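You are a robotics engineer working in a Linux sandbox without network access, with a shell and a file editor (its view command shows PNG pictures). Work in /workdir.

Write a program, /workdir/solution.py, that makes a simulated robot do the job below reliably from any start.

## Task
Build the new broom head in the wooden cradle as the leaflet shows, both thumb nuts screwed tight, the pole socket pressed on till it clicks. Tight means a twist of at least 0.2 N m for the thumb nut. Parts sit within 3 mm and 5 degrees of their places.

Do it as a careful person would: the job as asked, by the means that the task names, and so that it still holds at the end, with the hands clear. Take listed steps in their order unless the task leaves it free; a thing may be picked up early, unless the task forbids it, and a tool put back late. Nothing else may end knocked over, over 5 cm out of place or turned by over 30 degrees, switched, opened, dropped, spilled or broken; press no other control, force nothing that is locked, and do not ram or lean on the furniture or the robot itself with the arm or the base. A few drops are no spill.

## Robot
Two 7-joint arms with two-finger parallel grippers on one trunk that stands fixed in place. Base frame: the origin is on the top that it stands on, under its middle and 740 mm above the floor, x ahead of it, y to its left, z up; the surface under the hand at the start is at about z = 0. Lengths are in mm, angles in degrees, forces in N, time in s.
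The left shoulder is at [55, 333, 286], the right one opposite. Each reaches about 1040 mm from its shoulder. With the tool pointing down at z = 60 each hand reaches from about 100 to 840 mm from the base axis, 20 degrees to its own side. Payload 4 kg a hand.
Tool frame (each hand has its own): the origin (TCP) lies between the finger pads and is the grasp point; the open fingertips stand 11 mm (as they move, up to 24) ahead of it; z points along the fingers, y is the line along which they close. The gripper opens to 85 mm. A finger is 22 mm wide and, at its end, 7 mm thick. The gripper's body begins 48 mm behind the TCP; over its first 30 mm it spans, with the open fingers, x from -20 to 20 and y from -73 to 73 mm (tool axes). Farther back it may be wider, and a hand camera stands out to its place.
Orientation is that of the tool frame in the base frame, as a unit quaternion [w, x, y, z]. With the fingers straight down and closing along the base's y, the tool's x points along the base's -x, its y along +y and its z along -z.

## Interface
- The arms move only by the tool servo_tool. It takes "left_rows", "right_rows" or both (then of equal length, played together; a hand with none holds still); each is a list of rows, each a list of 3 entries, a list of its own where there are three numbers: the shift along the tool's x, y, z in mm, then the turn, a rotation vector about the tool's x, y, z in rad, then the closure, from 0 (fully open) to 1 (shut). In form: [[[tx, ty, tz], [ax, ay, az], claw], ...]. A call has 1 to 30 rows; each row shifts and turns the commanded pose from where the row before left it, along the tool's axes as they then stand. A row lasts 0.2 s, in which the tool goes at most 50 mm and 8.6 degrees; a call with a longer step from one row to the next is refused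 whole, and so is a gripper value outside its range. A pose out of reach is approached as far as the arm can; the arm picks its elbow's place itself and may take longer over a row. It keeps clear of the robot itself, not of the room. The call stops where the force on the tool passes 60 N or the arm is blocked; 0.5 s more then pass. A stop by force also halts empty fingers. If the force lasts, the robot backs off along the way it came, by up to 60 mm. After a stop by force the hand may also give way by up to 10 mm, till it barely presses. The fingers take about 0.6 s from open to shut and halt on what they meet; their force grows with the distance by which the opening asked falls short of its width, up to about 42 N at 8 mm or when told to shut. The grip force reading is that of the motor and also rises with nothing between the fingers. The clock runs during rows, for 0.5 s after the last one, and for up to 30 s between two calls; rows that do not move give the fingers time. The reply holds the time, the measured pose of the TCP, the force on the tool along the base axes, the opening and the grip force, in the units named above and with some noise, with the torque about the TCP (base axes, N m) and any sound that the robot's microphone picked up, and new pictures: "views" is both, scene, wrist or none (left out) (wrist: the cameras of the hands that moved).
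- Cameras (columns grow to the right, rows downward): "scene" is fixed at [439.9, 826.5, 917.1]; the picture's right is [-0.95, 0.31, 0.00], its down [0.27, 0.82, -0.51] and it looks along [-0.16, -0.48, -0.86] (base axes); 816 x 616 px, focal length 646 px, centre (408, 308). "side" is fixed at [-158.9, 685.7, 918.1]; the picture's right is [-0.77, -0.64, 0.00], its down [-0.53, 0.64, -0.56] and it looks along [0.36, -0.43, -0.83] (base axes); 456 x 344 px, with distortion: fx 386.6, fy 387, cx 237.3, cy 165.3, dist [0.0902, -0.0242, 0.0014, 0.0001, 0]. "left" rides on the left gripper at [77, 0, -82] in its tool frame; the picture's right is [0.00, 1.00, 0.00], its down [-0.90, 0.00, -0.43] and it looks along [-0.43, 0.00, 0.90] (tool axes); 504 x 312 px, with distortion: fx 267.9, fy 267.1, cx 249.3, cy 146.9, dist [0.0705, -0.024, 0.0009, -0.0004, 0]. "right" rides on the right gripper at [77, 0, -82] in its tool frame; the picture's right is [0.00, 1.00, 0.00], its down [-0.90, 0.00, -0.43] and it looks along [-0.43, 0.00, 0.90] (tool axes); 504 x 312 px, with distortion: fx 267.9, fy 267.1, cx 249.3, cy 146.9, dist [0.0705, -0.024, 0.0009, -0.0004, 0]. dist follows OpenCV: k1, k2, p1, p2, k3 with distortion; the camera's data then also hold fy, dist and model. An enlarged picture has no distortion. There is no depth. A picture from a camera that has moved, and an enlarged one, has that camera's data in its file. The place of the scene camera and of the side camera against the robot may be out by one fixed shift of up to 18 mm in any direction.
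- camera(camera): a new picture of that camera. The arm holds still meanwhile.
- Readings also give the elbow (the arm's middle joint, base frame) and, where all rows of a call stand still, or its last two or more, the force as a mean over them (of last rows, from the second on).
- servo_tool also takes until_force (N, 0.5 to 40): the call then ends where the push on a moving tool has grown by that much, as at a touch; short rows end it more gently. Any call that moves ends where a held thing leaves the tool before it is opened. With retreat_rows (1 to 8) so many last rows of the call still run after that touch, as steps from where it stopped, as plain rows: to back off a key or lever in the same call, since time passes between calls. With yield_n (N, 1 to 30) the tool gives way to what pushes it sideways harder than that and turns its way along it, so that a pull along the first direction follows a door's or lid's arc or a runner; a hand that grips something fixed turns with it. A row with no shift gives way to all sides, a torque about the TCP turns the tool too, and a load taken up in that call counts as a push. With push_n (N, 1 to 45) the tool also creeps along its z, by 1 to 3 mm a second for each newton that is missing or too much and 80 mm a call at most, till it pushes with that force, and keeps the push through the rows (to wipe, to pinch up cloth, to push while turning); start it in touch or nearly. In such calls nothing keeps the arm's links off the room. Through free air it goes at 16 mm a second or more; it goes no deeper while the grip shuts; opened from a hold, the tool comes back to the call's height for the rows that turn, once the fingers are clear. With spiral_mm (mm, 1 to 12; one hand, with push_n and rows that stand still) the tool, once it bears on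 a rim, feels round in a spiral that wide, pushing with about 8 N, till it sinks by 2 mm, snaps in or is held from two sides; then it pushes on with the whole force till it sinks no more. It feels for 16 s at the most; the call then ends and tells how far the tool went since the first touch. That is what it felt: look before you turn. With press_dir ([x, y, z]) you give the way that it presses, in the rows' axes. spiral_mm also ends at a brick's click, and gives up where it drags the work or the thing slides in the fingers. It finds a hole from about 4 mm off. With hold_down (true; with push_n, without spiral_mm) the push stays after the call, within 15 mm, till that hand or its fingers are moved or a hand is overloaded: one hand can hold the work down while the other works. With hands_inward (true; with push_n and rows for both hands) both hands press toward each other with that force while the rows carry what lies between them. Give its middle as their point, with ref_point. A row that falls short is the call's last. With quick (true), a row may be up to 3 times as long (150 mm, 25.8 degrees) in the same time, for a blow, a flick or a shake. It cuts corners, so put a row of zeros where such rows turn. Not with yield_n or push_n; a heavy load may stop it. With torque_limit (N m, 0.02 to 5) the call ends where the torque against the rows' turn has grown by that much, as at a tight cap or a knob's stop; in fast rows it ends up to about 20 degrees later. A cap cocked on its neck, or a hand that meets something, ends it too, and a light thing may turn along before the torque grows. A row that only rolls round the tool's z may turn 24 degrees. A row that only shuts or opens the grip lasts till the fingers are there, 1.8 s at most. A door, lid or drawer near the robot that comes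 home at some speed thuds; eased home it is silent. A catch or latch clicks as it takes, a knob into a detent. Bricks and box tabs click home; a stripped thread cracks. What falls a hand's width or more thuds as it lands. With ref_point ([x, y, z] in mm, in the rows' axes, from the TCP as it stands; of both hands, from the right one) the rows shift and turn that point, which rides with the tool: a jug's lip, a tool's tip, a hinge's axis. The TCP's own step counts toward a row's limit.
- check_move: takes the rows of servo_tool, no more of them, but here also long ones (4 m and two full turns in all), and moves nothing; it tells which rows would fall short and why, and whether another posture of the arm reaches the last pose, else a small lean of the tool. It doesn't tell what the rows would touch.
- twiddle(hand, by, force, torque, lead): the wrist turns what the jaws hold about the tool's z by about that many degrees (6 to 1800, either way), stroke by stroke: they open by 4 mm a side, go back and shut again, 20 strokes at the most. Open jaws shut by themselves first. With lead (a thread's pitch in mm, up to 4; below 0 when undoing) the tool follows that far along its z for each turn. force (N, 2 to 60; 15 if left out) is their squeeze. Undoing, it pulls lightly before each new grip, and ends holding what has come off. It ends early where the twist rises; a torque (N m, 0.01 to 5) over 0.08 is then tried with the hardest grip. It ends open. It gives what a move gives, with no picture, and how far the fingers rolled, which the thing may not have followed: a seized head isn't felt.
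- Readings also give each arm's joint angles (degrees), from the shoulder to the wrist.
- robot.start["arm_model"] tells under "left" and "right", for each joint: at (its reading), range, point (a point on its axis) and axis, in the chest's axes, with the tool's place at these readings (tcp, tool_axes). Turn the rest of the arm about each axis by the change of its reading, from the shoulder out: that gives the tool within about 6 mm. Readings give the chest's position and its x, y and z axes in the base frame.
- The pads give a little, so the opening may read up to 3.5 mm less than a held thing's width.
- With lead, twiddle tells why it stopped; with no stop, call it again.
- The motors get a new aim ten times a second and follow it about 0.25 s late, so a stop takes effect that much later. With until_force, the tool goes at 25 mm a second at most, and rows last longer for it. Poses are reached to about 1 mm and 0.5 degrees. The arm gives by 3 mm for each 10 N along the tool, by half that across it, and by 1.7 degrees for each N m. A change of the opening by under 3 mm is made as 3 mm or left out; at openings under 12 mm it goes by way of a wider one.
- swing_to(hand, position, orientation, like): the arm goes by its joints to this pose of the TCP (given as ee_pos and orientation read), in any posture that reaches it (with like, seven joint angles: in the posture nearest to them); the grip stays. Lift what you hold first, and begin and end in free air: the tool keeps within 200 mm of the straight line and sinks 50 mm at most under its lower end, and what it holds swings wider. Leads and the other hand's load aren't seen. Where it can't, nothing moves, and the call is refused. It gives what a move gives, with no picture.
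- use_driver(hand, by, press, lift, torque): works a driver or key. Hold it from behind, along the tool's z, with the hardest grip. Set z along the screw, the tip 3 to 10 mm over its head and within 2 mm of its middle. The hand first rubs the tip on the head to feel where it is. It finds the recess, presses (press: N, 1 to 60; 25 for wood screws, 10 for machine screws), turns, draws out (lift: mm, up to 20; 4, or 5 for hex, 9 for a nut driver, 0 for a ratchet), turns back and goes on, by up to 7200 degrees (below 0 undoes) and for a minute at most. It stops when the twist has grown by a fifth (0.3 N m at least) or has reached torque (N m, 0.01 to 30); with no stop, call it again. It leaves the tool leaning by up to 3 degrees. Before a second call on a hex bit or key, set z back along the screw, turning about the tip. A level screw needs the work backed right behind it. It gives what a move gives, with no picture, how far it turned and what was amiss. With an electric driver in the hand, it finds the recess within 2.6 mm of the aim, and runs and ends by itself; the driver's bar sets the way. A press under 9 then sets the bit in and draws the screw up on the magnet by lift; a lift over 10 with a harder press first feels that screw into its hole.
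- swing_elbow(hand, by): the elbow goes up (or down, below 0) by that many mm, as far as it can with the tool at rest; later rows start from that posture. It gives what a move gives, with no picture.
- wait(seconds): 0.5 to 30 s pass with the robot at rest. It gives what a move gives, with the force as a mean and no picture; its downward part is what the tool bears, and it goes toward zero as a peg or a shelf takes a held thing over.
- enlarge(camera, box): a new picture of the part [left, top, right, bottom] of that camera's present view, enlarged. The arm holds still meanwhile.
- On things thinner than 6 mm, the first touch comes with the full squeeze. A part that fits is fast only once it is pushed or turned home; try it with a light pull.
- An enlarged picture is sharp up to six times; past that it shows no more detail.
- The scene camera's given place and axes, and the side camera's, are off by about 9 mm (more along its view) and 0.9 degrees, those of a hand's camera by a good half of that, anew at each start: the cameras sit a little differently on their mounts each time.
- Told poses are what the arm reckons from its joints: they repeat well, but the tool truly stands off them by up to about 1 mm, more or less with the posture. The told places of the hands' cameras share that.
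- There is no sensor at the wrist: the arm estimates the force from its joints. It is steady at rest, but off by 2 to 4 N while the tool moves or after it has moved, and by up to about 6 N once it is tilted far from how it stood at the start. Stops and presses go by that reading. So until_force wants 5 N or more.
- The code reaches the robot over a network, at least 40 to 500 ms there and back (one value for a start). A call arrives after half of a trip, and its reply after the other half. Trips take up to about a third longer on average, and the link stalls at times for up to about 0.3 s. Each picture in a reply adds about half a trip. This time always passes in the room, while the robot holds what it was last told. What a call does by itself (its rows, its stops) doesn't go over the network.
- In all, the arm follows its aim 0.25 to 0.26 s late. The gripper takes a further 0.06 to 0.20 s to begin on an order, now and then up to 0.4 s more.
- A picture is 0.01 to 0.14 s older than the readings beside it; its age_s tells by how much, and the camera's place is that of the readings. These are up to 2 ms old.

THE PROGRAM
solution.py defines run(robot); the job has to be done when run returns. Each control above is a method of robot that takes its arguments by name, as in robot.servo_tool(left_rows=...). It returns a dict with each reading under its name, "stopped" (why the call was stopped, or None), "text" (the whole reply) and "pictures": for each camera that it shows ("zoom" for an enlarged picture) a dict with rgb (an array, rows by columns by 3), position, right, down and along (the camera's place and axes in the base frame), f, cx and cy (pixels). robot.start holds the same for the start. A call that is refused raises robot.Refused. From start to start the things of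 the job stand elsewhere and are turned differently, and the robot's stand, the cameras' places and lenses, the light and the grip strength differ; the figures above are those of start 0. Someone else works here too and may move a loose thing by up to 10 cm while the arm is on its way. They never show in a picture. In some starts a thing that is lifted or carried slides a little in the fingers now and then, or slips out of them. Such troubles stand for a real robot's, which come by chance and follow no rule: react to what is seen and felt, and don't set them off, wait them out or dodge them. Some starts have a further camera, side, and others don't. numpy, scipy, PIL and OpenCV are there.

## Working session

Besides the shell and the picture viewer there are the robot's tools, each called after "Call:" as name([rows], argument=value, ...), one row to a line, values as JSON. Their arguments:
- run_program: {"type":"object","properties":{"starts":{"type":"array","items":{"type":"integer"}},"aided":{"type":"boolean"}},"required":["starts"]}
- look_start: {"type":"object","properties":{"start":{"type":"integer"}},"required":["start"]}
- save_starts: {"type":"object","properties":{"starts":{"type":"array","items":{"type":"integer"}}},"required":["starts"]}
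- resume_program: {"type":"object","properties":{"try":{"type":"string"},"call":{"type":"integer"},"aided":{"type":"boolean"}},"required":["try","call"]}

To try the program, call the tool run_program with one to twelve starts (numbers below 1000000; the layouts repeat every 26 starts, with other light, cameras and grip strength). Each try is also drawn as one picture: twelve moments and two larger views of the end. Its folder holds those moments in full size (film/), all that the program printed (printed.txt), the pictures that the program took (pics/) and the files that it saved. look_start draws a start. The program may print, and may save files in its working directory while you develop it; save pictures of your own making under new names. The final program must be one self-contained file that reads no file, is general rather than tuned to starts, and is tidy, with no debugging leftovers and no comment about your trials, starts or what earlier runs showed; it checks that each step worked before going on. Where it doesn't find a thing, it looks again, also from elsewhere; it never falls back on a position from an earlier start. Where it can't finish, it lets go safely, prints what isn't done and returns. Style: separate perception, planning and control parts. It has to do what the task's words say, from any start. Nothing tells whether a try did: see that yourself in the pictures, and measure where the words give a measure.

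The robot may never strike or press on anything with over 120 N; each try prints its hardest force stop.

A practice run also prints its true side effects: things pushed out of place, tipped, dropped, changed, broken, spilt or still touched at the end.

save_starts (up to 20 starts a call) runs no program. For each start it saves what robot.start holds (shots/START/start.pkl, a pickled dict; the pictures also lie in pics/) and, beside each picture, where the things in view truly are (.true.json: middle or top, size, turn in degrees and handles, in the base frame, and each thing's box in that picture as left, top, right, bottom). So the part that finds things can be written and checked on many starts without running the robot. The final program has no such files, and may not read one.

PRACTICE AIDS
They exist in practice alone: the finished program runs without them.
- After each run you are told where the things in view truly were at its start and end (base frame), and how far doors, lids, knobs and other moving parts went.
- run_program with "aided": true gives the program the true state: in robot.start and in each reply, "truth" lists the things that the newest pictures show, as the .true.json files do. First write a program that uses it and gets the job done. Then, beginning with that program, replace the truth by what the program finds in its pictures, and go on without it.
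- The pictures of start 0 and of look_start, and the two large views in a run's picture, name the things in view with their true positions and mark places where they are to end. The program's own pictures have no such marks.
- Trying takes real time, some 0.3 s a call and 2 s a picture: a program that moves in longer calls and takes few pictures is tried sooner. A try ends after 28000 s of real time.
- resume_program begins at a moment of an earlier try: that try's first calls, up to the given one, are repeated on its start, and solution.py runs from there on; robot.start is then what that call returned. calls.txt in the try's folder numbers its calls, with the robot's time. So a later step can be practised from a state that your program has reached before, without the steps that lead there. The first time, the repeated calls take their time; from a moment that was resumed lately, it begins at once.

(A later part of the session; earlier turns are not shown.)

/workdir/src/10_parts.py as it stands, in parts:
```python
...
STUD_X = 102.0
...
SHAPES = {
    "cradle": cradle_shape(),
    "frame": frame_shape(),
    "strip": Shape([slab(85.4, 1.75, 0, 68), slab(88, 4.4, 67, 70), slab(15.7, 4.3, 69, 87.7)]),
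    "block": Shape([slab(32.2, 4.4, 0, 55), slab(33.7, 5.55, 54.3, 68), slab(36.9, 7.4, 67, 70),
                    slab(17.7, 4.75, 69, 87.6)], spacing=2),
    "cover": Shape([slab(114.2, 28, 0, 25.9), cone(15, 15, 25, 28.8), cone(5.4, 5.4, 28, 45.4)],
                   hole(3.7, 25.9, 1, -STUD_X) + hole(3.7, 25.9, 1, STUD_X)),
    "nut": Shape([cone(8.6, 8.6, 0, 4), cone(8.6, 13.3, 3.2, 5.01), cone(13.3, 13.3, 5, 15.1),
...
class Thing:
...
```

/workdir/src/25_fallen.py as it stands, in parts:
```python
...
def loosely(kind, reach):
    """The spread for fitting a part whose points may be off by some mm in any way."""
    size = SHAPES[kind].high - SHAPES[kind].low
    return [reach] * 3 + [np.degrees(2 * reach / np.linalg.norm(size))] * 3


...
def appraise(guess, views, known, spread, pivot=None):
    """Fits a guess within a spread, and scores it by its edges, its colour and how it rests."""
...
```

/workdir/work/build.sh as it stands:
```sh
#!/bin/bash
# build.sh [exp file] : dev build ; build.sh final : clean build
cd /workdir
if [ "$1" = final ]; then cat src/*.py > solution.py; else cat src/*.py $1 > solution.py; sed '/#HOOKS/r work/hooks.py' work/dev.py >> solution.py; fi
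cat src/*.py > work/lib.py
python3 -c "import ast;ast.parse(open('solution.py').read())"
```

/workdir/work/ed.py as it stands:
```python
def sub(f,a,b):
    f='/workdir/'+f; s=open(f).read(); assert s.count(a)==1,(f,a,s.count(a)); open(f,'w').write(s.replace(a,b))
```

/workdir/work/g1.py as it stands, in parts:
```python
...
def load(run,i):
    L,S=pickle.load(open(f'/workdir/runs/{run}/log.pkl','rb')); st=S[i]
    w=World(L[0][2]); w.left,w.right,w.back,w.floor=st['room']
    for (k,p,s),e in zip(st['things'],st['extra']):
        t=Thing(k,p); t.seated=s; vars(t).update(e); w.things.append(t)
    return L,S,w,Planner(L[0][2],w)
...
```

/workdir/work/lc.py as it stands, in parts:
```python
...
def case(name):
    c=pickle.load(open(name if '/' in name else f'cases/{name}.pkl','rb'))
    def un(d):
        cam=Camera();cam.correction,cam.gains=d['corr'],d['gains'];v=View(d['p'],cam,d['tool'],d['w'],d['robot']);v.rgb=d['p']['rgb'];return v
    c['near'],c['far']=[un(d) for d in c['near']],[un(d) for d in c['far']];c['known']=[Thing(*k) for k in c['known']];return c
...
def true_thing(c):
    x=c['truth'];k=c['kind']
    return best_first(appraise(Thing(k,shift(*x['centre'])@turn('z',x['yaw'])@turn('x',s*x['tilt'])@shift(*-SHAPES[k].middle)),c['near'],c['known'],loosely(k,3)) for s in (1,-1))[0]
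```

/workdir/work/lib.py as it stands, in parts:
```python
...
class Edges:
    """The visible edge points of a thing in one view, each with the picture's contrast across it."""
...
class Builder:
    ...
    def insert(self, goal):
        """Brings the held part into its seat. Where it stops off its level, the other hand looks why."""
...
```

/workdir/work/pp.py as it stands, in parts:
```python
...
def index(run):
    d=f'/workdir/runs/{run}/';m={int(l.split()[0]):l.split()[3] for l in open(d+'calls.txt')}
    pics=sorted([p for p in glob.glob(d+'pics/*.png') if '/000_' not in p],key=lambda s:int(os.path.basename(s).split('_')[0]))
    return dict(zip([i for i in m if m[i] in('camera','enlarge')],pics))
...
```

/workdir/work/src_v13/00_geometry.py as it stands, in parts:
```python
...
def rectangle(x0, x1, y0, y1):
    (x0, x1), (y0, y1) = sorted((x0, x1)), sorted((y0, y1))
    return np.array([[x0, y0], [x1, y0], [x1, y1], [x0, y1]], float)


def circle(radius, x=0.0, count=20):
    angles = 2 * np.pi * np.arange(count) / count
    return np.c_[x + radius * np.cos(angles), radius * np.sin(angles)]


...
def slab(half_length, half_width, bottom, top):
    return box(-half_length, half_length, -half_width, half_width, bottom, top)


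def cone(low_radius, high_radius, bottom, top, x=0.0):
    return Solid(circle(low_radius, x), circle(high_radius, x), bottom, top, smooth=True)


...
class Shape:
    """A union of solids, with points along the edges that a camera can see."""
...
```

```bash
cd /workdir && grep -n "def hole" -B32 -A48 src/00_geometry.py | cut -d- -f2- | cut -c1-130
```

```text
        up = np.array([0.0, 0.0, 1.0])
        self.corners = np.r_[low, high]
        self.planes = np.r_[np.c_[sides, (sides * low).sum(1)], [[0, 0, -1, -bottom], [0, 0, 1, top]]]
        self.edges = []
        for i in range(count):
            self.edges += [(low[i], next_low[i], sides[i], -up, False),
                           (high[i], next_high[i], sides[i], up, False),
                           (low[i], high[i], sides[i], sides[i - 1], smooth)]


def rectangle(x0, x1, y0, y1):
    (x0, x1), (y0, y1) = sorted((x0, x1)), sorted((y0, y1))
    return np.array([[x0, y0], [x1, y0], [x1, y1], [x0, y1]], float)


def circle(radius, x=0.0, count=20):
    angles = 2 * np.pi * np.arange(count) / count
    return np.c_[x + radius * np.cos(angles), radius * np.sin(angles)]


def box(x0, x1, y0, y1, bottom, top):
    return Solid(rectangle(x0, x1, y0, y1), rectangle(x0, x1, y0, y1), bottom, top)


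def slab(half_length, half_width, bottom, top):
    return box(-half_length, half_length, -half_width, half_width, bottom, top)


def cone(low_radius, high_radius, bottom, top, x=0.0):
    return Solid(circle(low_radius, x), circle(high_radius, x), bottom, top, smooth=True)


134:def hole(radius, z, facing, x=0.0):
    """The rim of a round hole in a face that looks up (1) or down (-1)."""
    rim = np.c_[circle(radius, x, 12), np.full(12, z)]
    normal = np.array([0.0, 0.0, facing])
    return [(a, b, normal, normal, False) for a, b in zip(rim, np.roll(rim, -1, 0))]


class Shape:
    """A union of solids, with points along the edges that a camera can see."""

    def __init__(self, solids, rims=(), spacing=3.0):
        most = max(len(solid.planes) for solid in solids)
        self.planes = np.array([np.resize(solid.planes, (most, 4)) for solid in solids])
        self.corners = np.concatenate([solid.corners for solid in solids])
        self.low, self.high = self.corners.min(0), self.corners.max(0)
        self.middle = (self.low + self.high) / 2
        edges = self._sample([edge for solid in solids for edge in solid.edges], spacing)
        point, _, first, second, smooth = edges
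        filled = sum(self.distance(point + 0.1 * (a * first + b * second)) < 0
                     for a in (-1, 1) for b in (-1, 1))
        real = np.where(smooth, self.distance(point) > -0.05, filled % 2 == 1)
        edges = [column[real] for column in edges]
        if rims:
            edges = [np.concatenate(pair) for pair in zip(edges, self._sample(rims, spacing))]
        self.points, self.tangents, self.first_normals, self.second_normals, self.smooth = edges

    @staticmethod
    def _sample(edges, spacing):
        rows = []
        for start, end, first, second, smooth in edges:
            count = max(1, round(np.linalg.norm(end - start) / spacing))
            rows += [(start + (end - start) * (i + 0.5) / count, unit(end - start), first, second, smooth)
                     for i in range(count)]
        return [np.array(column) for column in zip(*rows)]

    def _heights(self, points):
        return np.tensordot(points, self.planes[..., :3], (-1, -1)) - self.planes[..., 3]

    def distance(self, points):
        """A lower bound of the distance from the shape, negative inside it."""
        return self._heights(points).max(-1).min(-1)

    def hides(self, points, eye):
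        """Which of the points lie behind the shape, seen from the eye."""
        length = np.linalg.norm(eye - points, axis=1)[:, None]
        off_line = np.linalg.norm(np.cross(self.middle - points, eye - points), axis=1) / length[:, 0]
        if not (off_line < np.linalg.norm(self.high - self.middle)).any():
            return np.zeros(len(points), bool)
        start = self._heights(points) + 0.05
```

```bash
cd /workdir && python3 - <<'E'
import sys; sys.path.insert(0,'work')
from ed import sub
sub('src/00_geometry.py','''def hole(radius, z, facing, x=0.0):
    """The rim of a round hole in a face that looks up (1) or down (-1)."""
    rim = np.c_[circle(radius, x, 12), np.full(12, z)]
    normal = np.array([0.0, 0.0, facing])
    return [(a, b, normal, normal, False) for a, b in zip(rim, np.roll(rim, -1, 0))]
''','''def hollow(outline, z, facing):
    """The rim of a hollow in a face that looks up (1) or down (-1)."""
    rim = np.c_[outline, np.full(len(outline), z)]
    normal = np.array([0.0, 0.0, facing])
    return [(a, b, normal, normal, False) for a, b in zip(rim, np.roll(rim, -1, 0))]


def hole(radius, z, facing, x=0.0):
    return hollow(circle(radius, x, 12), z, facing)
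''')
E
work/build.sh work/exp0.py; cd work; cat > tf6.py <<'E'
from lc import *
cs=[case(n) for n in('cover_31013_479','cover_31013_673')]
def shape(a,b):
    return Shape([slab(114.2, 28, 0, 25.9), cone(15, 15, 25, 28.8), cone(5.4, 5.4, 28, 45.4)], hole(3.7, 25.9, 1, -STUD_X) + hole(3.7, 25.9, 1, STUD_X)+(hollow(rectangle(-a,a,-b,b),0,-1)+hole(3.7,0,-1,STUD_X)+hole(3.7,0,-1,-STUD_X) if a else []))
T=[true_thing(c) for c in cs]; print([t.score for t in T])
for a,b in [(86,25),(87,25),(88,25),(89,25),(90,25),(91,25),(89,24),(89,24.5),(89,25.5),(89,26)]:
    SHAPES['cover']=shape(a,b)
    r=[appraise(Thing('cover',t.pose),c['near'],c['known'],loosely('cover',2)) for t,c in zip(T,cs)]
    print(a,b,['%.2f d%.1f'%(t.score,np.linalg.norm(t.middle-c['truth']['centre'])) for t,c in zip(r,cs)],sum(len(Edges(v,r[0],cs[0]['known'],0).points) for v in cs[0]['near']))
E
timeout 200 python3 tf6.py
```

```text
[np.float32(0.7954746), np.float32(0.8385649)]
86 25 ['0.77 d1.5', '0.82 d1.1'] 1235
87 25 ['0.76 d1.5', '0.82 d1.1'] 1236
88 25 ['0.77 d1.5', '0.83 d1.1'] 1244
89 25 ['0.78 d1.5', '0.83 d1.2'] 1245
90 25 ['0.82 d1.5', '0.87 d1.1'] 1254
91 25 ['0.80 d1.4', '0.85 d1.1'] 1252
89 24 ['0.72 d1.5', '0.73 d1.4'] 1249
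89 24.5 ['0.78 d1.5', '0.80 d1.2'] 1254
89 25.5 ['0.72 d1.4', '0.79 d1.2'] 1245
89 26 ['0.68 d1.4', '0.73 d1.2'] 1225
```

```bash
cd /workdir && python3 - <<'E'
import sys; sys.path.insert(0,'work')
from ed import sub
sub('src/10_parts.py','''                   hole(3.7, 25.9, 1, -STUD_X) + hole(3.7, 25.9, 1, STUD_X)),''','''                   hole(3.7, 25.9, 1, -STUD_X) + hole(3.7, 25.9, 1, STUD_X)
                   + hollow(rectangle(-90.3, 90.3, -25, 25), 0, -1)),''')
E
work/build.sh work/exp0.py; grep -E "make_sure|plan |DROPPED|inspect strip|Error" runs/070_start31013/notes.txt | awk -F'[][]' '$2>130 && $2<245' | cut -c1-150; echo; awk -F'[][]' '$2>127 && $2<204' runs/070_start31014/notes.txt | grep -v inspect | cut -c1-150; cd work; python3 pp.py 070_start31013 161 166 199
```

```text
[138] DROPPED at [414.1 138.2 185. ]
[161] make_sure [436.1 142.4  34.5] -> 0.72 [436.  142.9  33.9] TRUE-EST [ 1.  -1.9 -1.9] tilt 90/89
[161] plan other hand left 12.4 w31.4 26s
[164] inspect strip l True sup 0.62 mid [432.3 141.5  33.9] moved [ 1.  -0.  -3.8 -0.   0.  -0. ] TRUE-EST [ 4.7 -0.5 -1.9] tilt 90/89
[166] inspect strip l True sup 0.62 mid [430.6 141.4  33.9] moved [-0.1 -0.  -1.8  0.  -0.   0. ] TRUE-EST [ 6.4 -0.4 -1.9] tilt 90/89
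[170] Error close_on off [-0.1 -0.2 -0.3 -0.3 -0.1 -0.1] w 0.0 31.4 tipz 21.9 grasp [ -0.  -11.3  83.1 -69.7  69.7  69. ]
[194] make_sure [445.5 153.9  29.2] -> 0.71 [446.9 153.5  29.8] TRUE-EST [ 1.1 -0.5 -1.8] tilt 124/124
[194] plan other hand left 14.2 w31.4 4s
[198] inspect strip l True sup 0.53 mid [446.6 153.4  29.8] moved [ 0.2  0.2 -0.2 -0.  -0.3 -0.2] TRUE-EST [ 1.4 -0.4 -1.8] tilt 124/124
[200] inspect strip l True sup 0.51 mid [445.8 153.3  29.8] moved [-0.   0.5 -0.7 -0.  -0.  -0. ] TRUE-EST [ 2.2 -0.3 -1.8] tilt 124/124
[203] Error close_on off [ -0.8  -0.2 -11.1   0.1   0.    0.3] w 47.2 31.4 tipz 15.1 grasp [ -0.  -17.9  76.4 -47.2  47.2  80.7]
[227] make_sure [445.7 152.6  28.7] -> 0.70 [447.4 151.9  29.4] TRUE-EST [ 0.6 -0.9 -1.4] tilt 124/123
[227] plan other hand left 12.9 w31.4 3s
[231] inspect strip l True sup 0.70 mid [446.8 151.8  29.4] moved [-0.4 -0.3 -0.5  0.   0.4 -0.3] TRUE-EST [ 1.2 -0.8 -1.4] tilt 124/123
[233] inspect strip l True sup 0.69 mid [446.5 152.3  29.4] moved [ 0.6 -0.2 -0.2  0.   0.  -0. ] TRUE-EST [ 1.5 -1.3 -1.4] tilt 124/123

[130] let_go 1
[136] examine frame l True sup 0.79 mid [300.4 -91.6  99.9] moved [-0.1 -0.2  1.5  0.2  0.3  0.1] TRUE-EST [-0.4  0.6 -0.9]
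[150] make_sure [439.8 170.6  31.1] -> 0.69 [442.4 170.   32.9] TRUE-EST [-0.4 -0.  -0.9] tilt 90/90
[150] find_fallen strip True
[150] recover 
[150] plan other hand right 11.9 w31.4 13s
[164] pick right cost 11.9 tilt 10 w 32.0 t 373
[172] watch strip r True sup 0.80 mid [352.7   4.5 446.5] moved [-0.5 -0.5 -2.5 -0.7  0.1 -0.7] TRUE-EST [ 0.3 -0.5 -1.5] tilt 126/126
[181] hand_over left w 4.0 t 415
[189] watch strip l True sup 0.81 mid [ 364.9 -125.1  312.4] moved [ 1.  -1.2  2.3  0.4  0.1 -0.2] TRUE-EST [ 1.1  1.1 -1.4] tilt 77/77
[200] hand_over right w 8.8 t 452
[203] line_up frame r None sup 0.78 mid [299.7 -92.1  98.4] moved [-0.5  0.4  0.  -0.   0.  -0.1] TRUE-EST [0.3 1.1 0.6]Traceback (most recent call last):
  File "/workdir/work/pp.py", line 9, in <module>
    im=cv2.resize(cv2.imread(d[i]),(504,312));im=(255*(im/255.)**.7).astype(np.uint8);cv2.putText(im,str(i),(5,20),0,.7,(0,0,255),2);ims.append(im)
                             ~^^^
KeyError: 199
```

View /workdir/work/m.png

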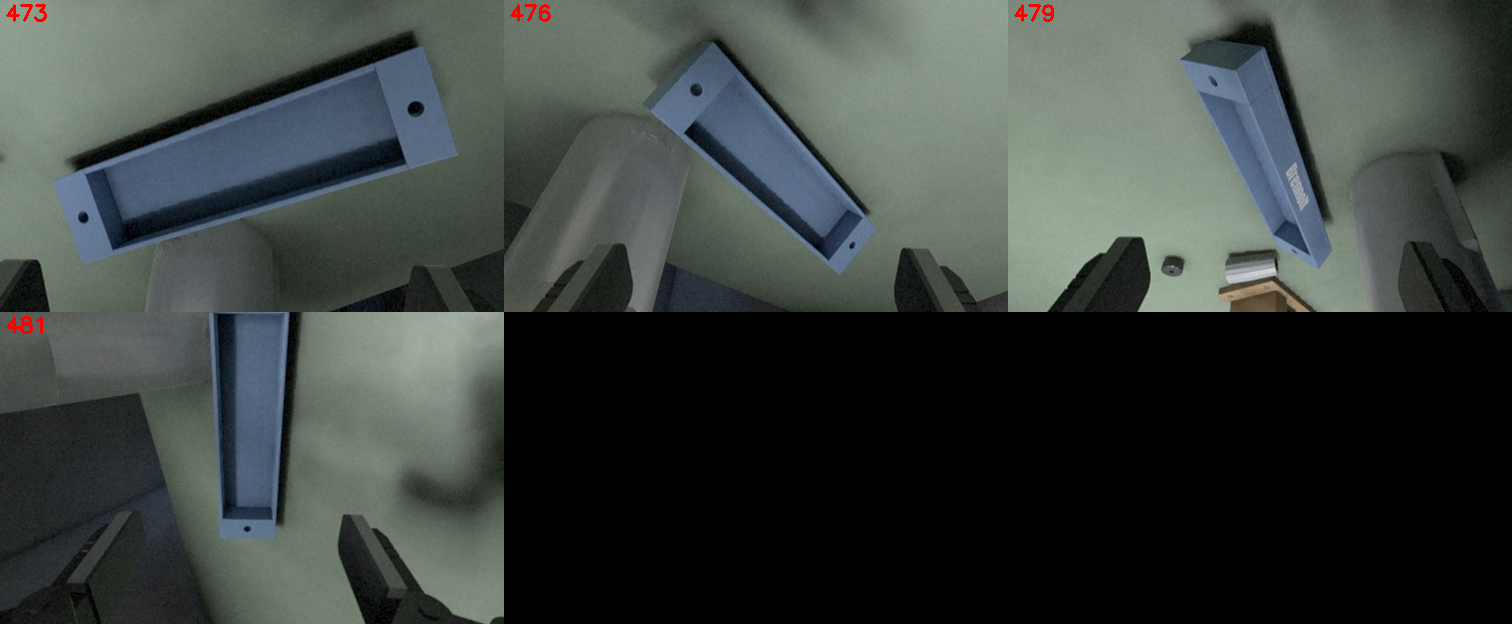

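```bash
cd /workdir && work/build.sh final && awk 'length>120' src/*.py; python3 -m pyflakes solution.py 2>&1 | head; python3 - <<'E'
import ast,re
s=open('/workdir/solution.py').read(); t=ast.parse(s)
names=[n.name for n in ast.walk(t) if isinstance(n,(ast.FunctionDef,ast.ClassDef))]+[x.id for n in t.body if isinstance(n,ast.Assign) for y in n.targets for x in ast.walk(y) if isinstance(x,ast.Name)]
print('unused:',[n for n in names if len(re.findall(r'\b'+n+r'\b',s))<2])
print([l.strip() for l in s.split('\n') if 'print(' in l or 'open(' in l])
print([l.strip() for l in s.split('\n') if '#' in l and not l.startswith('# ==') and '----' not in l])
E
sed -n 1,103p src/50_scout.py
```

```text
python3.13: No module named pyflakes
unused: ['run']
['print(f"While centring the head: {error}.")', 'print(f"While fitting the {kind}: {error}.")', 'print(f"While standing back: {trouble}.")', 'print("The broom head is built.")', 'print(f"Stopped because {trouble}. Not done: {left}.")']
['# Geometry', '# The parts and the hand. Each part has its origin under its middle and x along its length.', '# Where each kind of part is set down: the part that carries it, and its places on that part.', '# How much farther down a part goes when it is screwed or pressed home.', 'SEATED = 3.0  # a part this near the level of its seat is in it', '# The ways a thing can rest on the table, as rolls about its length; it starts in the first.', 'floor: float = -np.inf  # a grip that can seat the part keeps the fingertips above this height on it', 'offsets: tuple = (0,)  # how far to the side of the point the middle of the pads may lie', '# Further grips, for a part that has fallen.', 'self.origins = []  # the poses from which it has been picked up', 'self.grips = []  # the tool poses in which a hand has gone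 for a part', '# Perception', '# Each kind of thing is sought by its colour against a background, at one height, on a grid of some width.', '# The colours that parts show from the side, each between two heights on the part; the main one first.', 'self.spots = np.clip(space.gap[..., 0].size * (VOXEL / (4 * self.radius)) ** 2, 4, 16)  # places to follow up', '# Planning', 'SHOULDER_LEAN = 56  # leaning farther back, the arm may take a posture of its own in a swing', 'OWN_GAP = 8.0  # what the robot keeps between its own parts', 'LOOK_BACK = 125.0  # how far a hand stands back from a part to look at it', 'PAD_MARGIN = 1.5  # how far the pads keep off a part till they close', '# How far a part has to be above its seat to be free of it.', '# Under this height over its seat a part has passed every edge that could catch it.', '# A part that bears while the hand is no higher than this has only slid in the fingers, and is guided into its seat.', '# The rolls at which a fallen round part may be set down in between, so as to turn it over.', '# Control', '# Looking round', "# Stations (eye, target) for looking over the table; y counts toward the hand's own side.", '# The share of its outline that the pictures must bear out for a part that is expected, one that is being sought,', '# and one that a close look has just found.', '# How a part may have slid and turned between the pads, and how the head may have ridden up on the cradle.', '# The job', 'CENTRED = 1.6  # a head this near the middle of the cradle is left as it lies', 'self.thing = None  # the part being worked on', 'self.held = None  # its pose in the tool frame', 'break  # drawing the part out may have lifted the frame']
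# ======================================================================================
# Looking round
# ======================================================================================

COUNTS = {"leaflet": 1, "carton": 1, "cradle": 1, "frame": 1, "cover": 1, "strip": 1, "block": 4, "socket": 1,
          "nut": 2}
# Stations (eye, target) for looking over the table; y counts toward the hand's own side.
FIRST_STATIONS = [((340, 130, 520), (450, 100, 0)), ((340, 230, 520), (370, 490, 0)), ((400, 230, 500), (200, 260, 0))]
FURTHER_STATIONS = [((300, 20, 480), (200, 60, 0)), ((300, 330, 480), (520, 330, 0)), ((380, 280, 480), (230, 560, 0))]
# The share of its outline that the pictures must bear out for a part that is expected, one that is being sought,
# and one that a close look has just found.
LEAST_SUPPORT = 0.45
FALLEN_SUPPORT = 0.58
FAINT_SUPPORT = 0.35
# How a part may have slid and turned between the pads, and how the head may have ridden up on the cradle.
SLIDES = [shift(along) @ turn("y", tilt) for along in (-14, 0, 14) for tilt in range(-28, 29, 14)]
RIDES = [shift(0, across, 6) @ turn("z", heading) for across in range(-28, 29, 7) for heading in range(-8, 9, 4)]


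class Scout:
    """Takes the hand cameras round the table and keeps the world up to date."""

    def __init__(self, rig, world):
        self.rig, self.world = rig, world
        self.cameras = {hand: Camera() for hand in HANDS}

    def _view(self, hand, picture):
        arm, other = self.rig.arms[hand], self.rig.arms[other_hand(hand)]
        robot = np.r_[MAST_BALLS, self.rig.planner.body(hand, arm.joints)[:15],
                      self.rig.planner.body(other.hand, other.joints, other.width)] * (1, 1, 1, 0.9)
        if arm.measured[2, 3] > 240:
            self.cameras[hand].learn_cast(picture["rgb"])
        return View(picture, self.cameras[hand], arm.measured, arm.width, robot)

    def view(self, hand):
        return self._view(hand, self.rig.arms[hand].picture())

    def zoom(self, hand, whole, points, margin):
        """An enlarged view of points that show in the whole view just taken."""
        box = whole.box_round(points, margin)
        if box[2] - box[0] > 0.8 * whole.size[0]:
            return whole
        return View(self.rig.arms[hand].picture(box), whole.camera, whole.tool, self.rig.arms[hand].width, whole.robot)

    def view_from(self, hand, poses, least_gap=12):
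        """The view from the easiest of the tool poses in a list, or no view where none can be reached."""
        self.rig.park(other_hand(hand))
        try:
            self.rig.travel(hand, self.rig.ranked(hand, poses, least_gap))
        except NoWay:
            return []
        return [self.view(hand)]

    # ---- The whole table

    def overlook(self, stations, views):
        """Adds views from the stations to the given ones."""
        for hand, side in zip(HANDS, (1, -1)):
            for station in stations:
                eye, target = np.multiply(station, (1, side, 1))
                views += self.view_from(hand, [camera_pose(eye, target, heading)
                                               for heading in (0, 25, -25, 155, 180, 205)])
        return views

    def take_stock(self, views, bounds=None):
        """Adds the missing things that the views show, and returns the kinds that are still missing."""
        world = self.world
        for kind, count in COUNTS.items():
            known = [thing for thing in world.things if thing.kind in COUNTS]
            if len(world.all(kind)) < count:
                found = identify(kind, views, bounds or world.bounds(), known, count - len(world.all(kind)))
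                world.things += found
                if found and kind + " holder" in SHAPES and not world.all(kind + " holder"):
                    world.things.append(holder_of(kind + " holder", found, views))
        return [kind for kind, count in COUNTS.items() if len(world.all(kind)) < count]

    def calibrate(self, hand, overviews):
        """Turns the hand over the empty cradle to learn how its camera sits, and returns the new views."""
        cradle, views = self.world.all("cradle")[0], []
        for heading, along, height in [(-135, 0, 250), (-45, 0, 160), (45, 0, 250), (135, 0, 160),
                                       (90, 70, 200), (-90, -70, 200)]:
            for extra in (0, 60, 140):
                pose = cradle.pose @ shift(along, 0, height + extra) @ turn("z", heading) @ DOWN
                found = self.view_from(hand, [pose @ turn("x", lean) for lean in (0, -12, 12)])
                views += found
                if found:
                    break
        earlier = [view for view in overviews if view.camera is self.cameras[hand]]
        if calibrate(views + earlier, cradle, self.world.besides(cradle)) < 0.5:
            raise Trouble(f"the {hand} camera could not be calibrated on the cradle")
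        return views

    def survey(self):
        """Finds all the things on the table and calibrates both cameras."""
        views = [self._view(hand, self.rig.robot.start["pictures"][hand]) for hand in HANDS]
        for stations in (FIRST_STATIONS, FURTHER_STATIONS):
            self.world.things = []
            self.world.widen(*table_extent(self.overlook(stations, views)))
            if not self.take_stock(views):
                break
        if not (self.world.all("cradle") and self.world.all("leaflet")):
            raise Trouble("the cradle and the leaflet were not both found")
        self.world.floor = 0.0
```

```bash
cd /workdir && rm -rf work/src_v13 && cp -r src work/src_v13 && work/build.sh final && md5sum solution.py && wc -l solution.py
```

```text
7384405502c0aafb57be97c6e4b9259a  solution.py
2775 solution.py
```

Call:
run_program(starts=[31024,31025,31026,31027,31028,31029])

```text
start 31024: the program ran to its end; ended at 1960 s after 763 calls; force stops 0; side effects: none; picture: runs/071_start31024/film.png
truly, at the start (base frame, mm): slotted frame middle [452.0, -128.0, 25.0], turned -86.0 degrees; bristle block middle [222.0, 224.0, 50.0], turned -86.0 degrees; bristle block middle [278.0, 229.0, 50.0], turned -86.0 degrees; bristle block middle [229.0, 125.0, 50.0], turned -86.0 degrees; bristle block middle [285.0, 129.0, 50.0], turned -86.0 degrees; squeegee strip middle [459.0, 198.0, 50.0], turned -103.0 degrees; head cover middle [196.0, -311.0, 23.0], turned -80.0 degrees; thumb nut middle [571.0, -385.0, 8.0], turned -155.0 degrees; thumb nut middle [422.0, -501.0, 8.0], turned 42.0 degrees; pole socket middle [343.0, -318.0, 15.0], turned -63.0 degrees; refill carton middle [660.0, -530.0, 60.0], turned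 -96.0 degrees; leaflet middle [624.0, -90.0, 133.0], turned -90.0 degrees; strip holder middle [458.0, 198.0, 15.0], turned -103.0 degrees; bristle holder middle [253.0, 177.0, 18.0], turned -86.0 degrees
truly, at the end (base frame, mm): slotted frame middle [300.0, -89.0, 99.0], turned -90.0 degrees; bristle block middle [284.0, -43.0, 64.0], turned -90.0 degrees; bristle block middle [317.0, -43.0, 64.0], turned -90.0 degrees; bristle block middle [284.0, -135.0, 64.0], turned -90.0 degrees; bristle block middle [317.0, -135.0, 64.0], turned -90.0 degrees; squeegee strip middle [300.0, -88.0, 64.0], turned 90.0 degrees; head cover middle [300.0, -89.0, 109.0], turned -90.0 degrees; thumb nut middle [300.0, -191.0, 120.0], turned -123.0 degrees; thumb nut middle [300.0, 13.0, 120.0], turned 122.0 degrees; pole socket middle [300.0, -89.0, 145.0], turned 142.0 degrees
While fitting the nut: the part slipped out of the fingers.
While fitting the nut: the part slipped out of the fingers.
While fitting the nut: the fingers did not close on the nut.
While fitting the nut: the fingers did not close on the nut.
While fitting the nut: the fingers did not close on the nut.
While fitting the nut: the fingers did not close on the nut.
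While fitting the nut: the fingers did not close on the nut.
While fitting the nut: the fingers did not close on the nut.
While fitting the nut: the fingers did not close on the nut.
While fitting the nut: the fingers did not close on the nut.
The broom head is built.

start 31025: the program ran to its end; ended at 1023 s after 422 calls; force stops 0; side effects: none; picture: runs/071_start31025/film.png
truly, at the start (base frame, mm): slotted frame middle [417.0, -57.0, 25.0], turned -83.0 degrees; bristle block middle [223.0, 256.0, 50.0], turned -73.0 degrees; bristle block middle [277.0, 272.0, 50.0], turned -73.0 degrees; bristle block middle [253.0, 160.0, 50.0], turned -73.0 degrees; bristle block middle [306.0, 177.0, 50.0], turned -73.0 degrees; squeegee strip middle [421.0, 267.0, 50.0], turned -91.0 degrees; head cover middle [318.0, -391.0, 23.0], turned -1.0 degrees; thumb nut middle [534.0, -331.0, 8.0], turned -78.0 degrees; thumb nut middle [427.0, -286.0, 8.0], turned -48.0 degrees; pole socket middle [341.0, -293.0, 15.0], turned -113.0 degrees; refill carton middle [660.0, -530.0, 60.0], turned -96.0 degrees; leaflet middle [612.0, -52.0, 133.0], turned -91.0 degrees; strip holder middle [420.0, 267.0, 15.0], turned -91.0 degrees; bristle holder middle [265.0, 216.0, 18.0], turned -73.0 degrees
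truly, at the end (base frame, mm): slotted frame middle [300.0, -91.0, 99.0], turned -90.0 degrees; bristle block middle [283.0, -45.0, 64.0], turned -90.0 degrees; bristle block middle [316.0, -44.0, 64.0], turned -90.0 degrees; bristle block middle [284.0, -137.0, 64.0], turned -90.0 degrees; bristle block middle [317.0, -137.0, 64.0], turned -90.0 degrees; squeegee strip middle [300.0, -90.0, 64.0], turned 91.0 degrees; head cover middle [300.0, -90.0, 109.0], turned 90.0 degrees; thumb nut middle [300.0, 11.0, 120.0], turned -77.0 degrees; thumb nut middle [301.0, -193.0, 120.0], turned -72.0 degrees; pole socket middle [300.0, -90.0, 145.0], turned 150.0 degrees
The broom head is built.

start 31026: the program ran to its end; ended at 1404 s after 567 calls; force stops 1, the hardest at 60 N; side effects: none; picture: runs/071_start31026/film.png
truly, at the start (base frame, mm): slotted frame middle [428.0, 258.0, 25.0], turned 64.0 degrees; bristle block middle [176.0, 472.0, 50.0], turned -101.0 degrees; bristle block middle [231.0, 461.0, 50.0], turned -101.0 degrees; bristle block middle [156.0, 374.0, 50.0], turned -101.0 degrees; bristle block middle [211.0, 363.0, 50.0], turned -101.0 degrees; squeegee strip middle [324.0, 572.0, 50.0], turned -91.0 degrees; head cover middle [150.0, 79.0, 23.0], turned -67.0 degrees; thumb nut middle [417.0, 105.0, 8.0], turned -128.0 degrees; thumb nut middle [291.0, 11.0, 8.0], turned -88.0 degrees; pole socket middle [223.0, -134.0, 15.0], turned -132.0 degrees; strip holder middle [323.0, 572.0, 15.0], turned -91.0 degrees; leaflet middle [624.0, 210.0, 133.0], turned -90.0 degrees; bristle holder middle [194.0, 418.0, 18.0], turned -101.0 degrees
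truly, at the end (base frame, mm): slotted frame middle [300.0, 210.0, 99.0], turned 90.0 degrees; bristle block middle [284.0, 164.0, 64.0], turned 90.0 degrees; bristle block middle [317.0, 164.0, 64.0], turned -90.0 degrees; bristle block middle [284.0, 256.0, 64.0], turned -90.0 degrees; bristle block middle [316.0, 256.0, 64.0], turned -90.0 degrees; squeegee strip middle [300.0, 211.0, 64.0], turned 90.0 degrees; head cover middle [301.0, 210.0, 109.0], turned -90.0 degrees; thumb nut middle [300.0, 108.0, 120.0], turned -154.0 degrees; thumb nut middle [300.0, 312.0, 120.0], turned -112.0 degrees; pole socket middle [301.0, 210.0, 145.0], turned 19.0 degrees
While fitting the frame: the part slipped out of the fingers.
While fitting the strip: the part slipped out of the fingers.
The broom head is built.

start 31027: the program ran to its end; ended at 1140 s after 477 calls; force stops 0; side effects: none; picture: runs/071_start31027/film.png
truly, at the start (base frame, mm): slotted frame middle [423.0, 103.0, 25.0], turned 84.0 degrees; bristle block middle [156.0, 536.0, 50.0], turned -95.0 degrees; bristle block middle [212.0, 531.0, 50.0], turned -95.0 degrees; bristle block middle [148.0, 436.0, 50.0], turned -95.0 degrees; bristle block middle [204.0, 431.0, 50.0], turned -95.0 degrees; squeegee strip middle [396.0, 519.0, 50.0], turned -126.0 degrees; head cover middle [124.0, 24.0, 23.0], turned -73.0 degrees; thumb nut middle [181.0, 248.0, 8.0], turned 64.0 degrees; thumb nut middle [377.0, -87.0, 8.0], turned -65.0 degrees; pole socket middle [234.0, 118.0, 15.0], turned 75.0 degrees; leaflet middle [624.0, 210.0, 133.0], turned -90.0 degrees; bristle holder middle [180.0, 484.0, 18.0], turned -95.0 degrees; strip holder middle [395.0, 519.0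, 15.0], turned -126.0 degrees
truly, at the end (base frame, mm): slotted frame middle [300.0, 211.0, 99.0], turned 90.0 degrees; bristle block middle [285.0, 165.0, 64.0], turned 90.0 degrees; bristle block middle [318.0, 165.0, 64.0], turned 90.0 degrees; bristle block middle [284.0, 257.0, 64.0], turned -89.0 degrees; bristle block middle [316.0, 258.0, 64.0], turned -90.0 degrees; squeegee strip middle [300.0, 211.0, 64.0], turned 90.0 degrees; head cover middle [300.0, 211.0, 109.0], turned -89.0 degrees; thumb nut middle [299.0, 313.0, 120.0], turned 40.0 degrees; thumb nut middle [301.0, 109.0, 120.0], turned -97.0 degrees; pole socket middle [300.0, 211.0, 145.0], turned 51.0 degrees
While fitting the socket: no socket was found that a hand can take.
While fitting the socket: no socket was found that a hand can take.
The broom head is built.

start 31028: the program ran to its end; ended at 1388 s after 525 calls; force stops 0; side effects: none; picture: runs/071_start31028/film.png
truly, at the start (base frame, mm): slotted frame middle [423.0, 206.0, 25.0], turned 84.0 degrees; bristle block middle [303.0, 538.0, 50.0], turned -100.0 degrees; bristle block middle [358.0, 529.0, 50.0], turned -100.0 degrees; bristle block middle [286.0, 440.0, 50.0], turned -100.0 degrees; bristle block middle [341.0, 430.0, 50.0], turned -100.0 degrees; squeegee strip middle [431.0, 503.0, 50.0], turned -91.0 degrees; head cover middle [123.0, -77.0, 23.0], turned 90.0 degrees; thumb nut middle [315.0, -231.0, 8.0], turned 34.0 degrees; thumb nut middle [440.0, -7.0, 8.0], turned 46.0 degrees; pole socket middle [525.0, -136.0, 15.0], turned 69.0 degrees; strip holder middle [430.0, 503.0, 15.0], turned -91.0 degrees; bristle holder middle [322.0, 484.0, 18.0], turned -100.0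 degrees; leaflet middle [587.0, 235.0, 133.0], turned -87.0 degrees; refill carton middle [660.0, -230.0, 60.0], turned -96.0 degrees
truly, at the end (base frame, mm): slotted frame middle [299.0, 209.0, 99.0], turned 90.0 degrees; bristle block middle [315.0, 162.0, 64.0], turned 90.0 degrees; bristle block middle [283.0, 162.0, 64.0], turned 90.0 degrees; bristle block middle [282.0, 254.0, 64.0], turned -90.0 degrees; bristle block middle [316.0, 255.0, 64.0], turned -90.0 degrees; squeegee strip middle [299.0, 209.0, 64.0], turned -90.0 degrees; head cover middle [299.0, 210.0, 109.0], turned 90.0 degrees; thumb nut middle [299.0, 311.0, 120.0], turned 5.0 degrees; thumb nut middle [299.0, 107.0, 120.0], turned 21.0 degrees; pole socket middle [299.0, 209.0, 145.0], turned 134.0 degrees
While fitting the socket: the part slipped out of the fingers.
While fitting the socket: the part slipped out of the fingers.
While fitting the socket: the part slipped out of the fingers.
The broom head is built.

start 31029: the program ran to its end; ended at 1051 s after 404 calls; force stops 0; side effects: none; picture: runs/071_start31029/film.png
truly, at the start (base frame, mm): slotted frame middle [441.0, -93.0, 25.0], turned -86.0 degrees; bristle block middle [289.0, 304.0, 50.0], turned -104.0 degrees; bristle block middle [344.0, 290.0, 50.0], turned -104.0 degrees; bristle block middle [265.0, 207.0, 50.0], turned -104.0 degrees; bristle block middle [320.0, 193.0, 50.0], turned -104.0 degrees; squeegee strip middle [451.0, 233.0, 50.0], turned -107.0 degrees; head cover middle [402.0, -376.0, 23.0], turned 1.0 degrees; thumb nut middle [433.0, -266.0, 8.0], turned 58.0 degrees; thumb nut middle [211.0, -62.0, 8.0], turned -132.0 degrees; pole socket middle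 [118.0, -240.0, 15.0], turned 80.0 degrees; strip holder middle [450.0, 233.0, 15.0], turned -107.0 degrees; leaflet middle [627.0, -67.0, 133.0], turned -89.0 degrees; bristle holder middle [304.0, 249.0, 18.0], turned -104.0 degrees; refill carton middle [660.0, -530.0, 60.0], turned -96.0 degrees
truly, at the end (base frame, mm): slotted frame middle [300.0, -90.0, 99.0], turned -90.0 degrees; bristle block middle [284.0, -44.0, 64.0], turned 90.0 degrees; bristle block middle [317.0, -44.0, 64.0], turned 90.0 degrees; bristle block middle [284.0, -136.0, 64.0], turned -90.0 degrees; bristle block middle [318.0, -136.0, 64.0], turned 90.0 degrees; squeegee strip middle [300.0, -90.0, 64.0], turned 91.0 degrees; head cover middle [300.0, -89.0, 109.0], turned 91.0 degrees; thumb nut middle [301.0, -192.0, 120.0], turned 66.0 degrees; thumb nut middle [300.0, 12.0, 120.0], turned -131.0 degrees; pole socket middle [300.0, -89.0, 145.0], turned 29.0 degrees
The broom head is built.
```

```bash
cd /workdir && md5sum solution.py && ls runs/071_start31024 && head -c 600 runs/071_start31024/calls.txt; echo; grep -n -i "stop\|force" runs/071_start31026/calls.txt | head -5 | cut -c1-200; ls runs/071_start31024/pics | wc -l; cat work/pp.py
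```

```text
7384405502c0aafb57be97c6e4b9259a  solution.py
calls.txt
film
film.png
pics
printed.txt
solution.py
1 5.0 s swing_to
2 9.1 s swing_to
3 11.2 s swing_to
4 11.5 s camera
5 18.6 s swing_to
6 19.0 s camera
7 21.2 s swing_to
8 21.6 s camera
9 24.4 s swing_to
10 27.2 s swing_to
11 27.6 s camera
12 30.3 s swing_to
13 30.6 s camera
14 32.8 s swing_to
15 33.2 s camera
16 43.8 s swing_to
17 44.2 s camera
18 48.5 s swing_to
19 48.8 s camera
20 55.7 s swing_to
21 56.0 s camera
22 59.6 s swing_to
23 60.0 s camera
24 62.6 s swing_to
25 63.0 s camera
26 70.5 s swing_to
27 70.8 s camera
28 77.0 s swing_to
29 79.4 s swing_to
30 81.7 s swing_to
31 82.1 s camera
32 87.8 s swing_to
33 88.1 s camera
34 101.0 s s
596
import re,glob,cv2,numpy as np,json,sys,os
def index(run):
    d=f'/workdir/runs/{run}/';m={int(l.split()[0]):l.split()[3] for l in open(d+'calls.txt')}
    pics=sorted([p for p in glob.glob(d+'pics/*.png') if '/000_' not in p],key=lambda s:int(os.path.basename(s).split('_')[0]))
    return dict(zip([i for i in m if m[i] in('camera','enlarge')],pics))
if __name__=='__main__':
    d=index(sys.argv[1]);ims=[]
    for i in map(int,sys.argv[2:]):
        im=cv2.resize(cv2.imread(d[i]),(504,312));im=(255*(im/255.)**.7).astype(np.uint8);cv2.putText(im,str(i),(5,20),0,.7,(0,0,255),2);ims.append(im)
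    ims+=[ims[0]*0]*(-len(ims)%3)
    cv2.imwrite('/workdir/work/m.png',np.vstack([np.hstack(ims[i:i+3]) for i in range(0,len(ims),3)]))
```

View /workdir/runs/071_start31024/film.png

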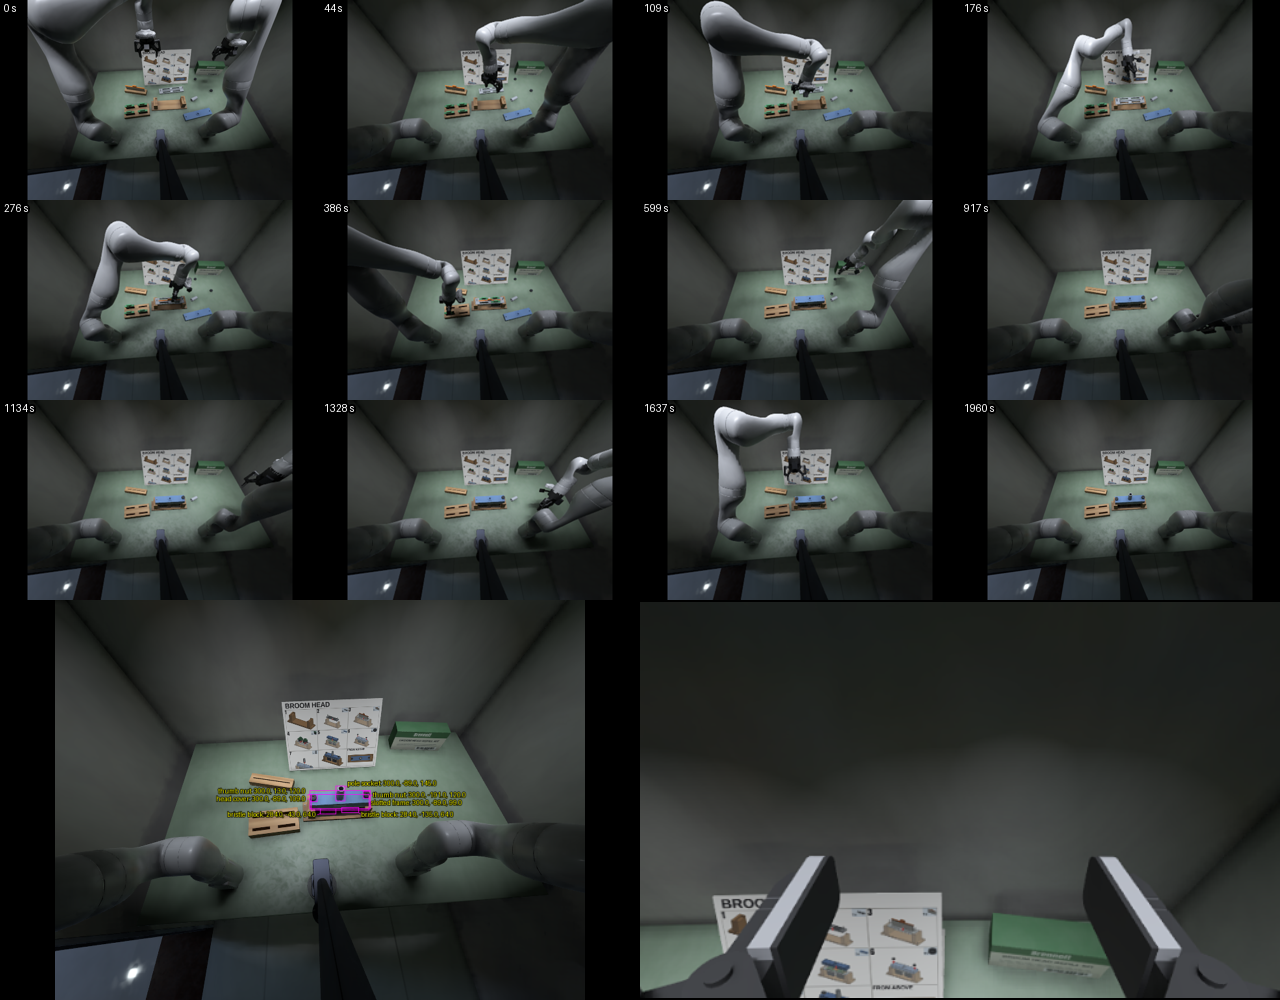

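```bash
cd /workdir/work && cat > sq.py <<'E'
"""sq.py RUN first last: compact call sequence"""
import sys
from pp import *
run,a,b=sys.argv[1],int(sys.argv[2]),int(sys.argv[3]);d=index(run);out=''
for l in open(f'/workdir/runs/{run}/calls.txt'):
    w=l.split();i=int(w[0])
    if a<=i<=b:
        if i%10==0: out+=f' [{i}@{float(w[1]):.0f}]'
        out+={'swing_to':'S','servo_tool':'m','camera':'c','enlarge':'e','twiddle':'T'}.get(w[3],'?')+('!' if len(w)>4 else '')
print(out)
E
python3 sq.py 071_start31024 290 720; python3 sq.py 071_start31026 30 260
```

```text
 [290@614]SSccmmmmmm [300@629]SceSceScem [310@643]mmTTTmmmSc [320@834]eSceSScemc [330@858]emmmmmmSSm [340@876]mmSceSceSc [350@893]ScScSceSce [360@917]SceScemcem [370@945]mmmmmmSSce [380@964]ScScScScSc [390@982]eSceSceSSc [400@1019]emcemmmmmm [410@1032]mSSceScScS [420@1053]cScSceSceS [430@1072]ceScemcemm [440@1102]mmmmmSSceS [450@1121]cScScScSce [460@1142]SceSceScem [470@1172]cemmmmmmmS [480@1188]SceScScScS [490@1208]cSceSceSce [500@1242]Scemcemmmm [510@1253]mmmSSceScS [520@1273]cScScSceSc [530@1291]eSceScemce [540@1333]mmmmmmmSce [550@1351]SceScScScS [560@1367]ceSceSceSS [570@1404]SScemcemmm [580@1418]mmmmSceSSc [590@1433]eScSScSSSS [600@1467]ceSceSceSS [610@1505]SScemcemmm [620@1519]mmmmSceSSc [630@1534]eScSScSSSS [640@1568]ceSceSceSS [650@1605]SScemcemmm [660@1619]mmmSSccmmm [670@1634]mmmSceSceS [680@1648]cemmmTTTmm [690@1835]mSceSceSSS [700@1856]SceSceScem [710@1872]cemmmmmmSS [720@1892]c
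 [30@84]ScScScScSc [40@121]ScScmcmmmm [50@154]mmmmScScSc [60@172]SceSSceSce [70@213]Scmcmmmmmm [80@229]SmmmmmmSce [90@245]SceScemcmm [100@257]mmmmSmmmSS [110@272]ceSScScScS [120@289]cSceSceSce [130@345]Scemcemmmm [140@355]mmSSceSSce [150@378]SSmmmmmmmS [160@405]SSSceSSceS [170@428]SmmmmmmmSS [180@450]SScmmmmmmm [190@469]SceSceScem [200@480]cemmmmmmSS [210@495]cmmmmmmmmm [220@514]SceSceSSce [230@527]mcemmmmmmS [240@543]Scmmmmmmmm [250@575]mSceSceSSS [260@592]S
```

```bash
cd /workdir/work && python3 pp.py 071_start31024 356 359 362 365 368 403 437 470 656; python3 - <<'E'
from pp import *
d=index('071_start31024')
for i in (368,403,437,470,505,539,576,616,656):
    j=json.load(open(d[i][:-4]+'.json')); 
    p=np.array(j['position']);a=np.array(j['along']);r=np.array(j['right']);dn=np.array(j['down'])
    im=cv2.imread(d[i]); u,v=im.shape[1]/2,im.shape[0]/2
    ray=a+r*(u-j['cx'])/j['f']+dn*(v-j['cy'])/j['f']
    print(i,p.round(),(p+ray*(10-p[2])/ray[2]).round(),'closing',r.round(2))
E
```

```text
368 [  45. -530.   75.] [ 127. -370.   10.] closing [-0.88  0.32 -0.35]
403 [  23. -520.   73.] [ 130. -371.   10.] closing [-0.83  0.52 -0.19]
437 [  28. -524.   74.] [ 129. -369.   10.] closing [-0.85  0.48 -0.22]
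470 [  38. -523.   75.] [ 145. -333.   10.] closing [-0.87  0.39 -0.32]
505 [  10. -516.   72.] [ 133. -369.   10.] closing [-0.77  0.63 -0.07]
539 [ 248. -412.  138.] [ 121. -384.   10.] closing [ 0.25 -0.85 -0.45]
576 [ 241. -326.  142.] [ 127. -369.   10.] closing [ 0.38 -0.93  0.  ]
616 [ 240. -323.  142.] [ 128. -369.   10.] closing [ 0.4  -0.92  0.  ]
656 [ 271. -334.  110.] [ 128. -369.   10.] closing [ 0.26 -0.97 -0.  ]
```

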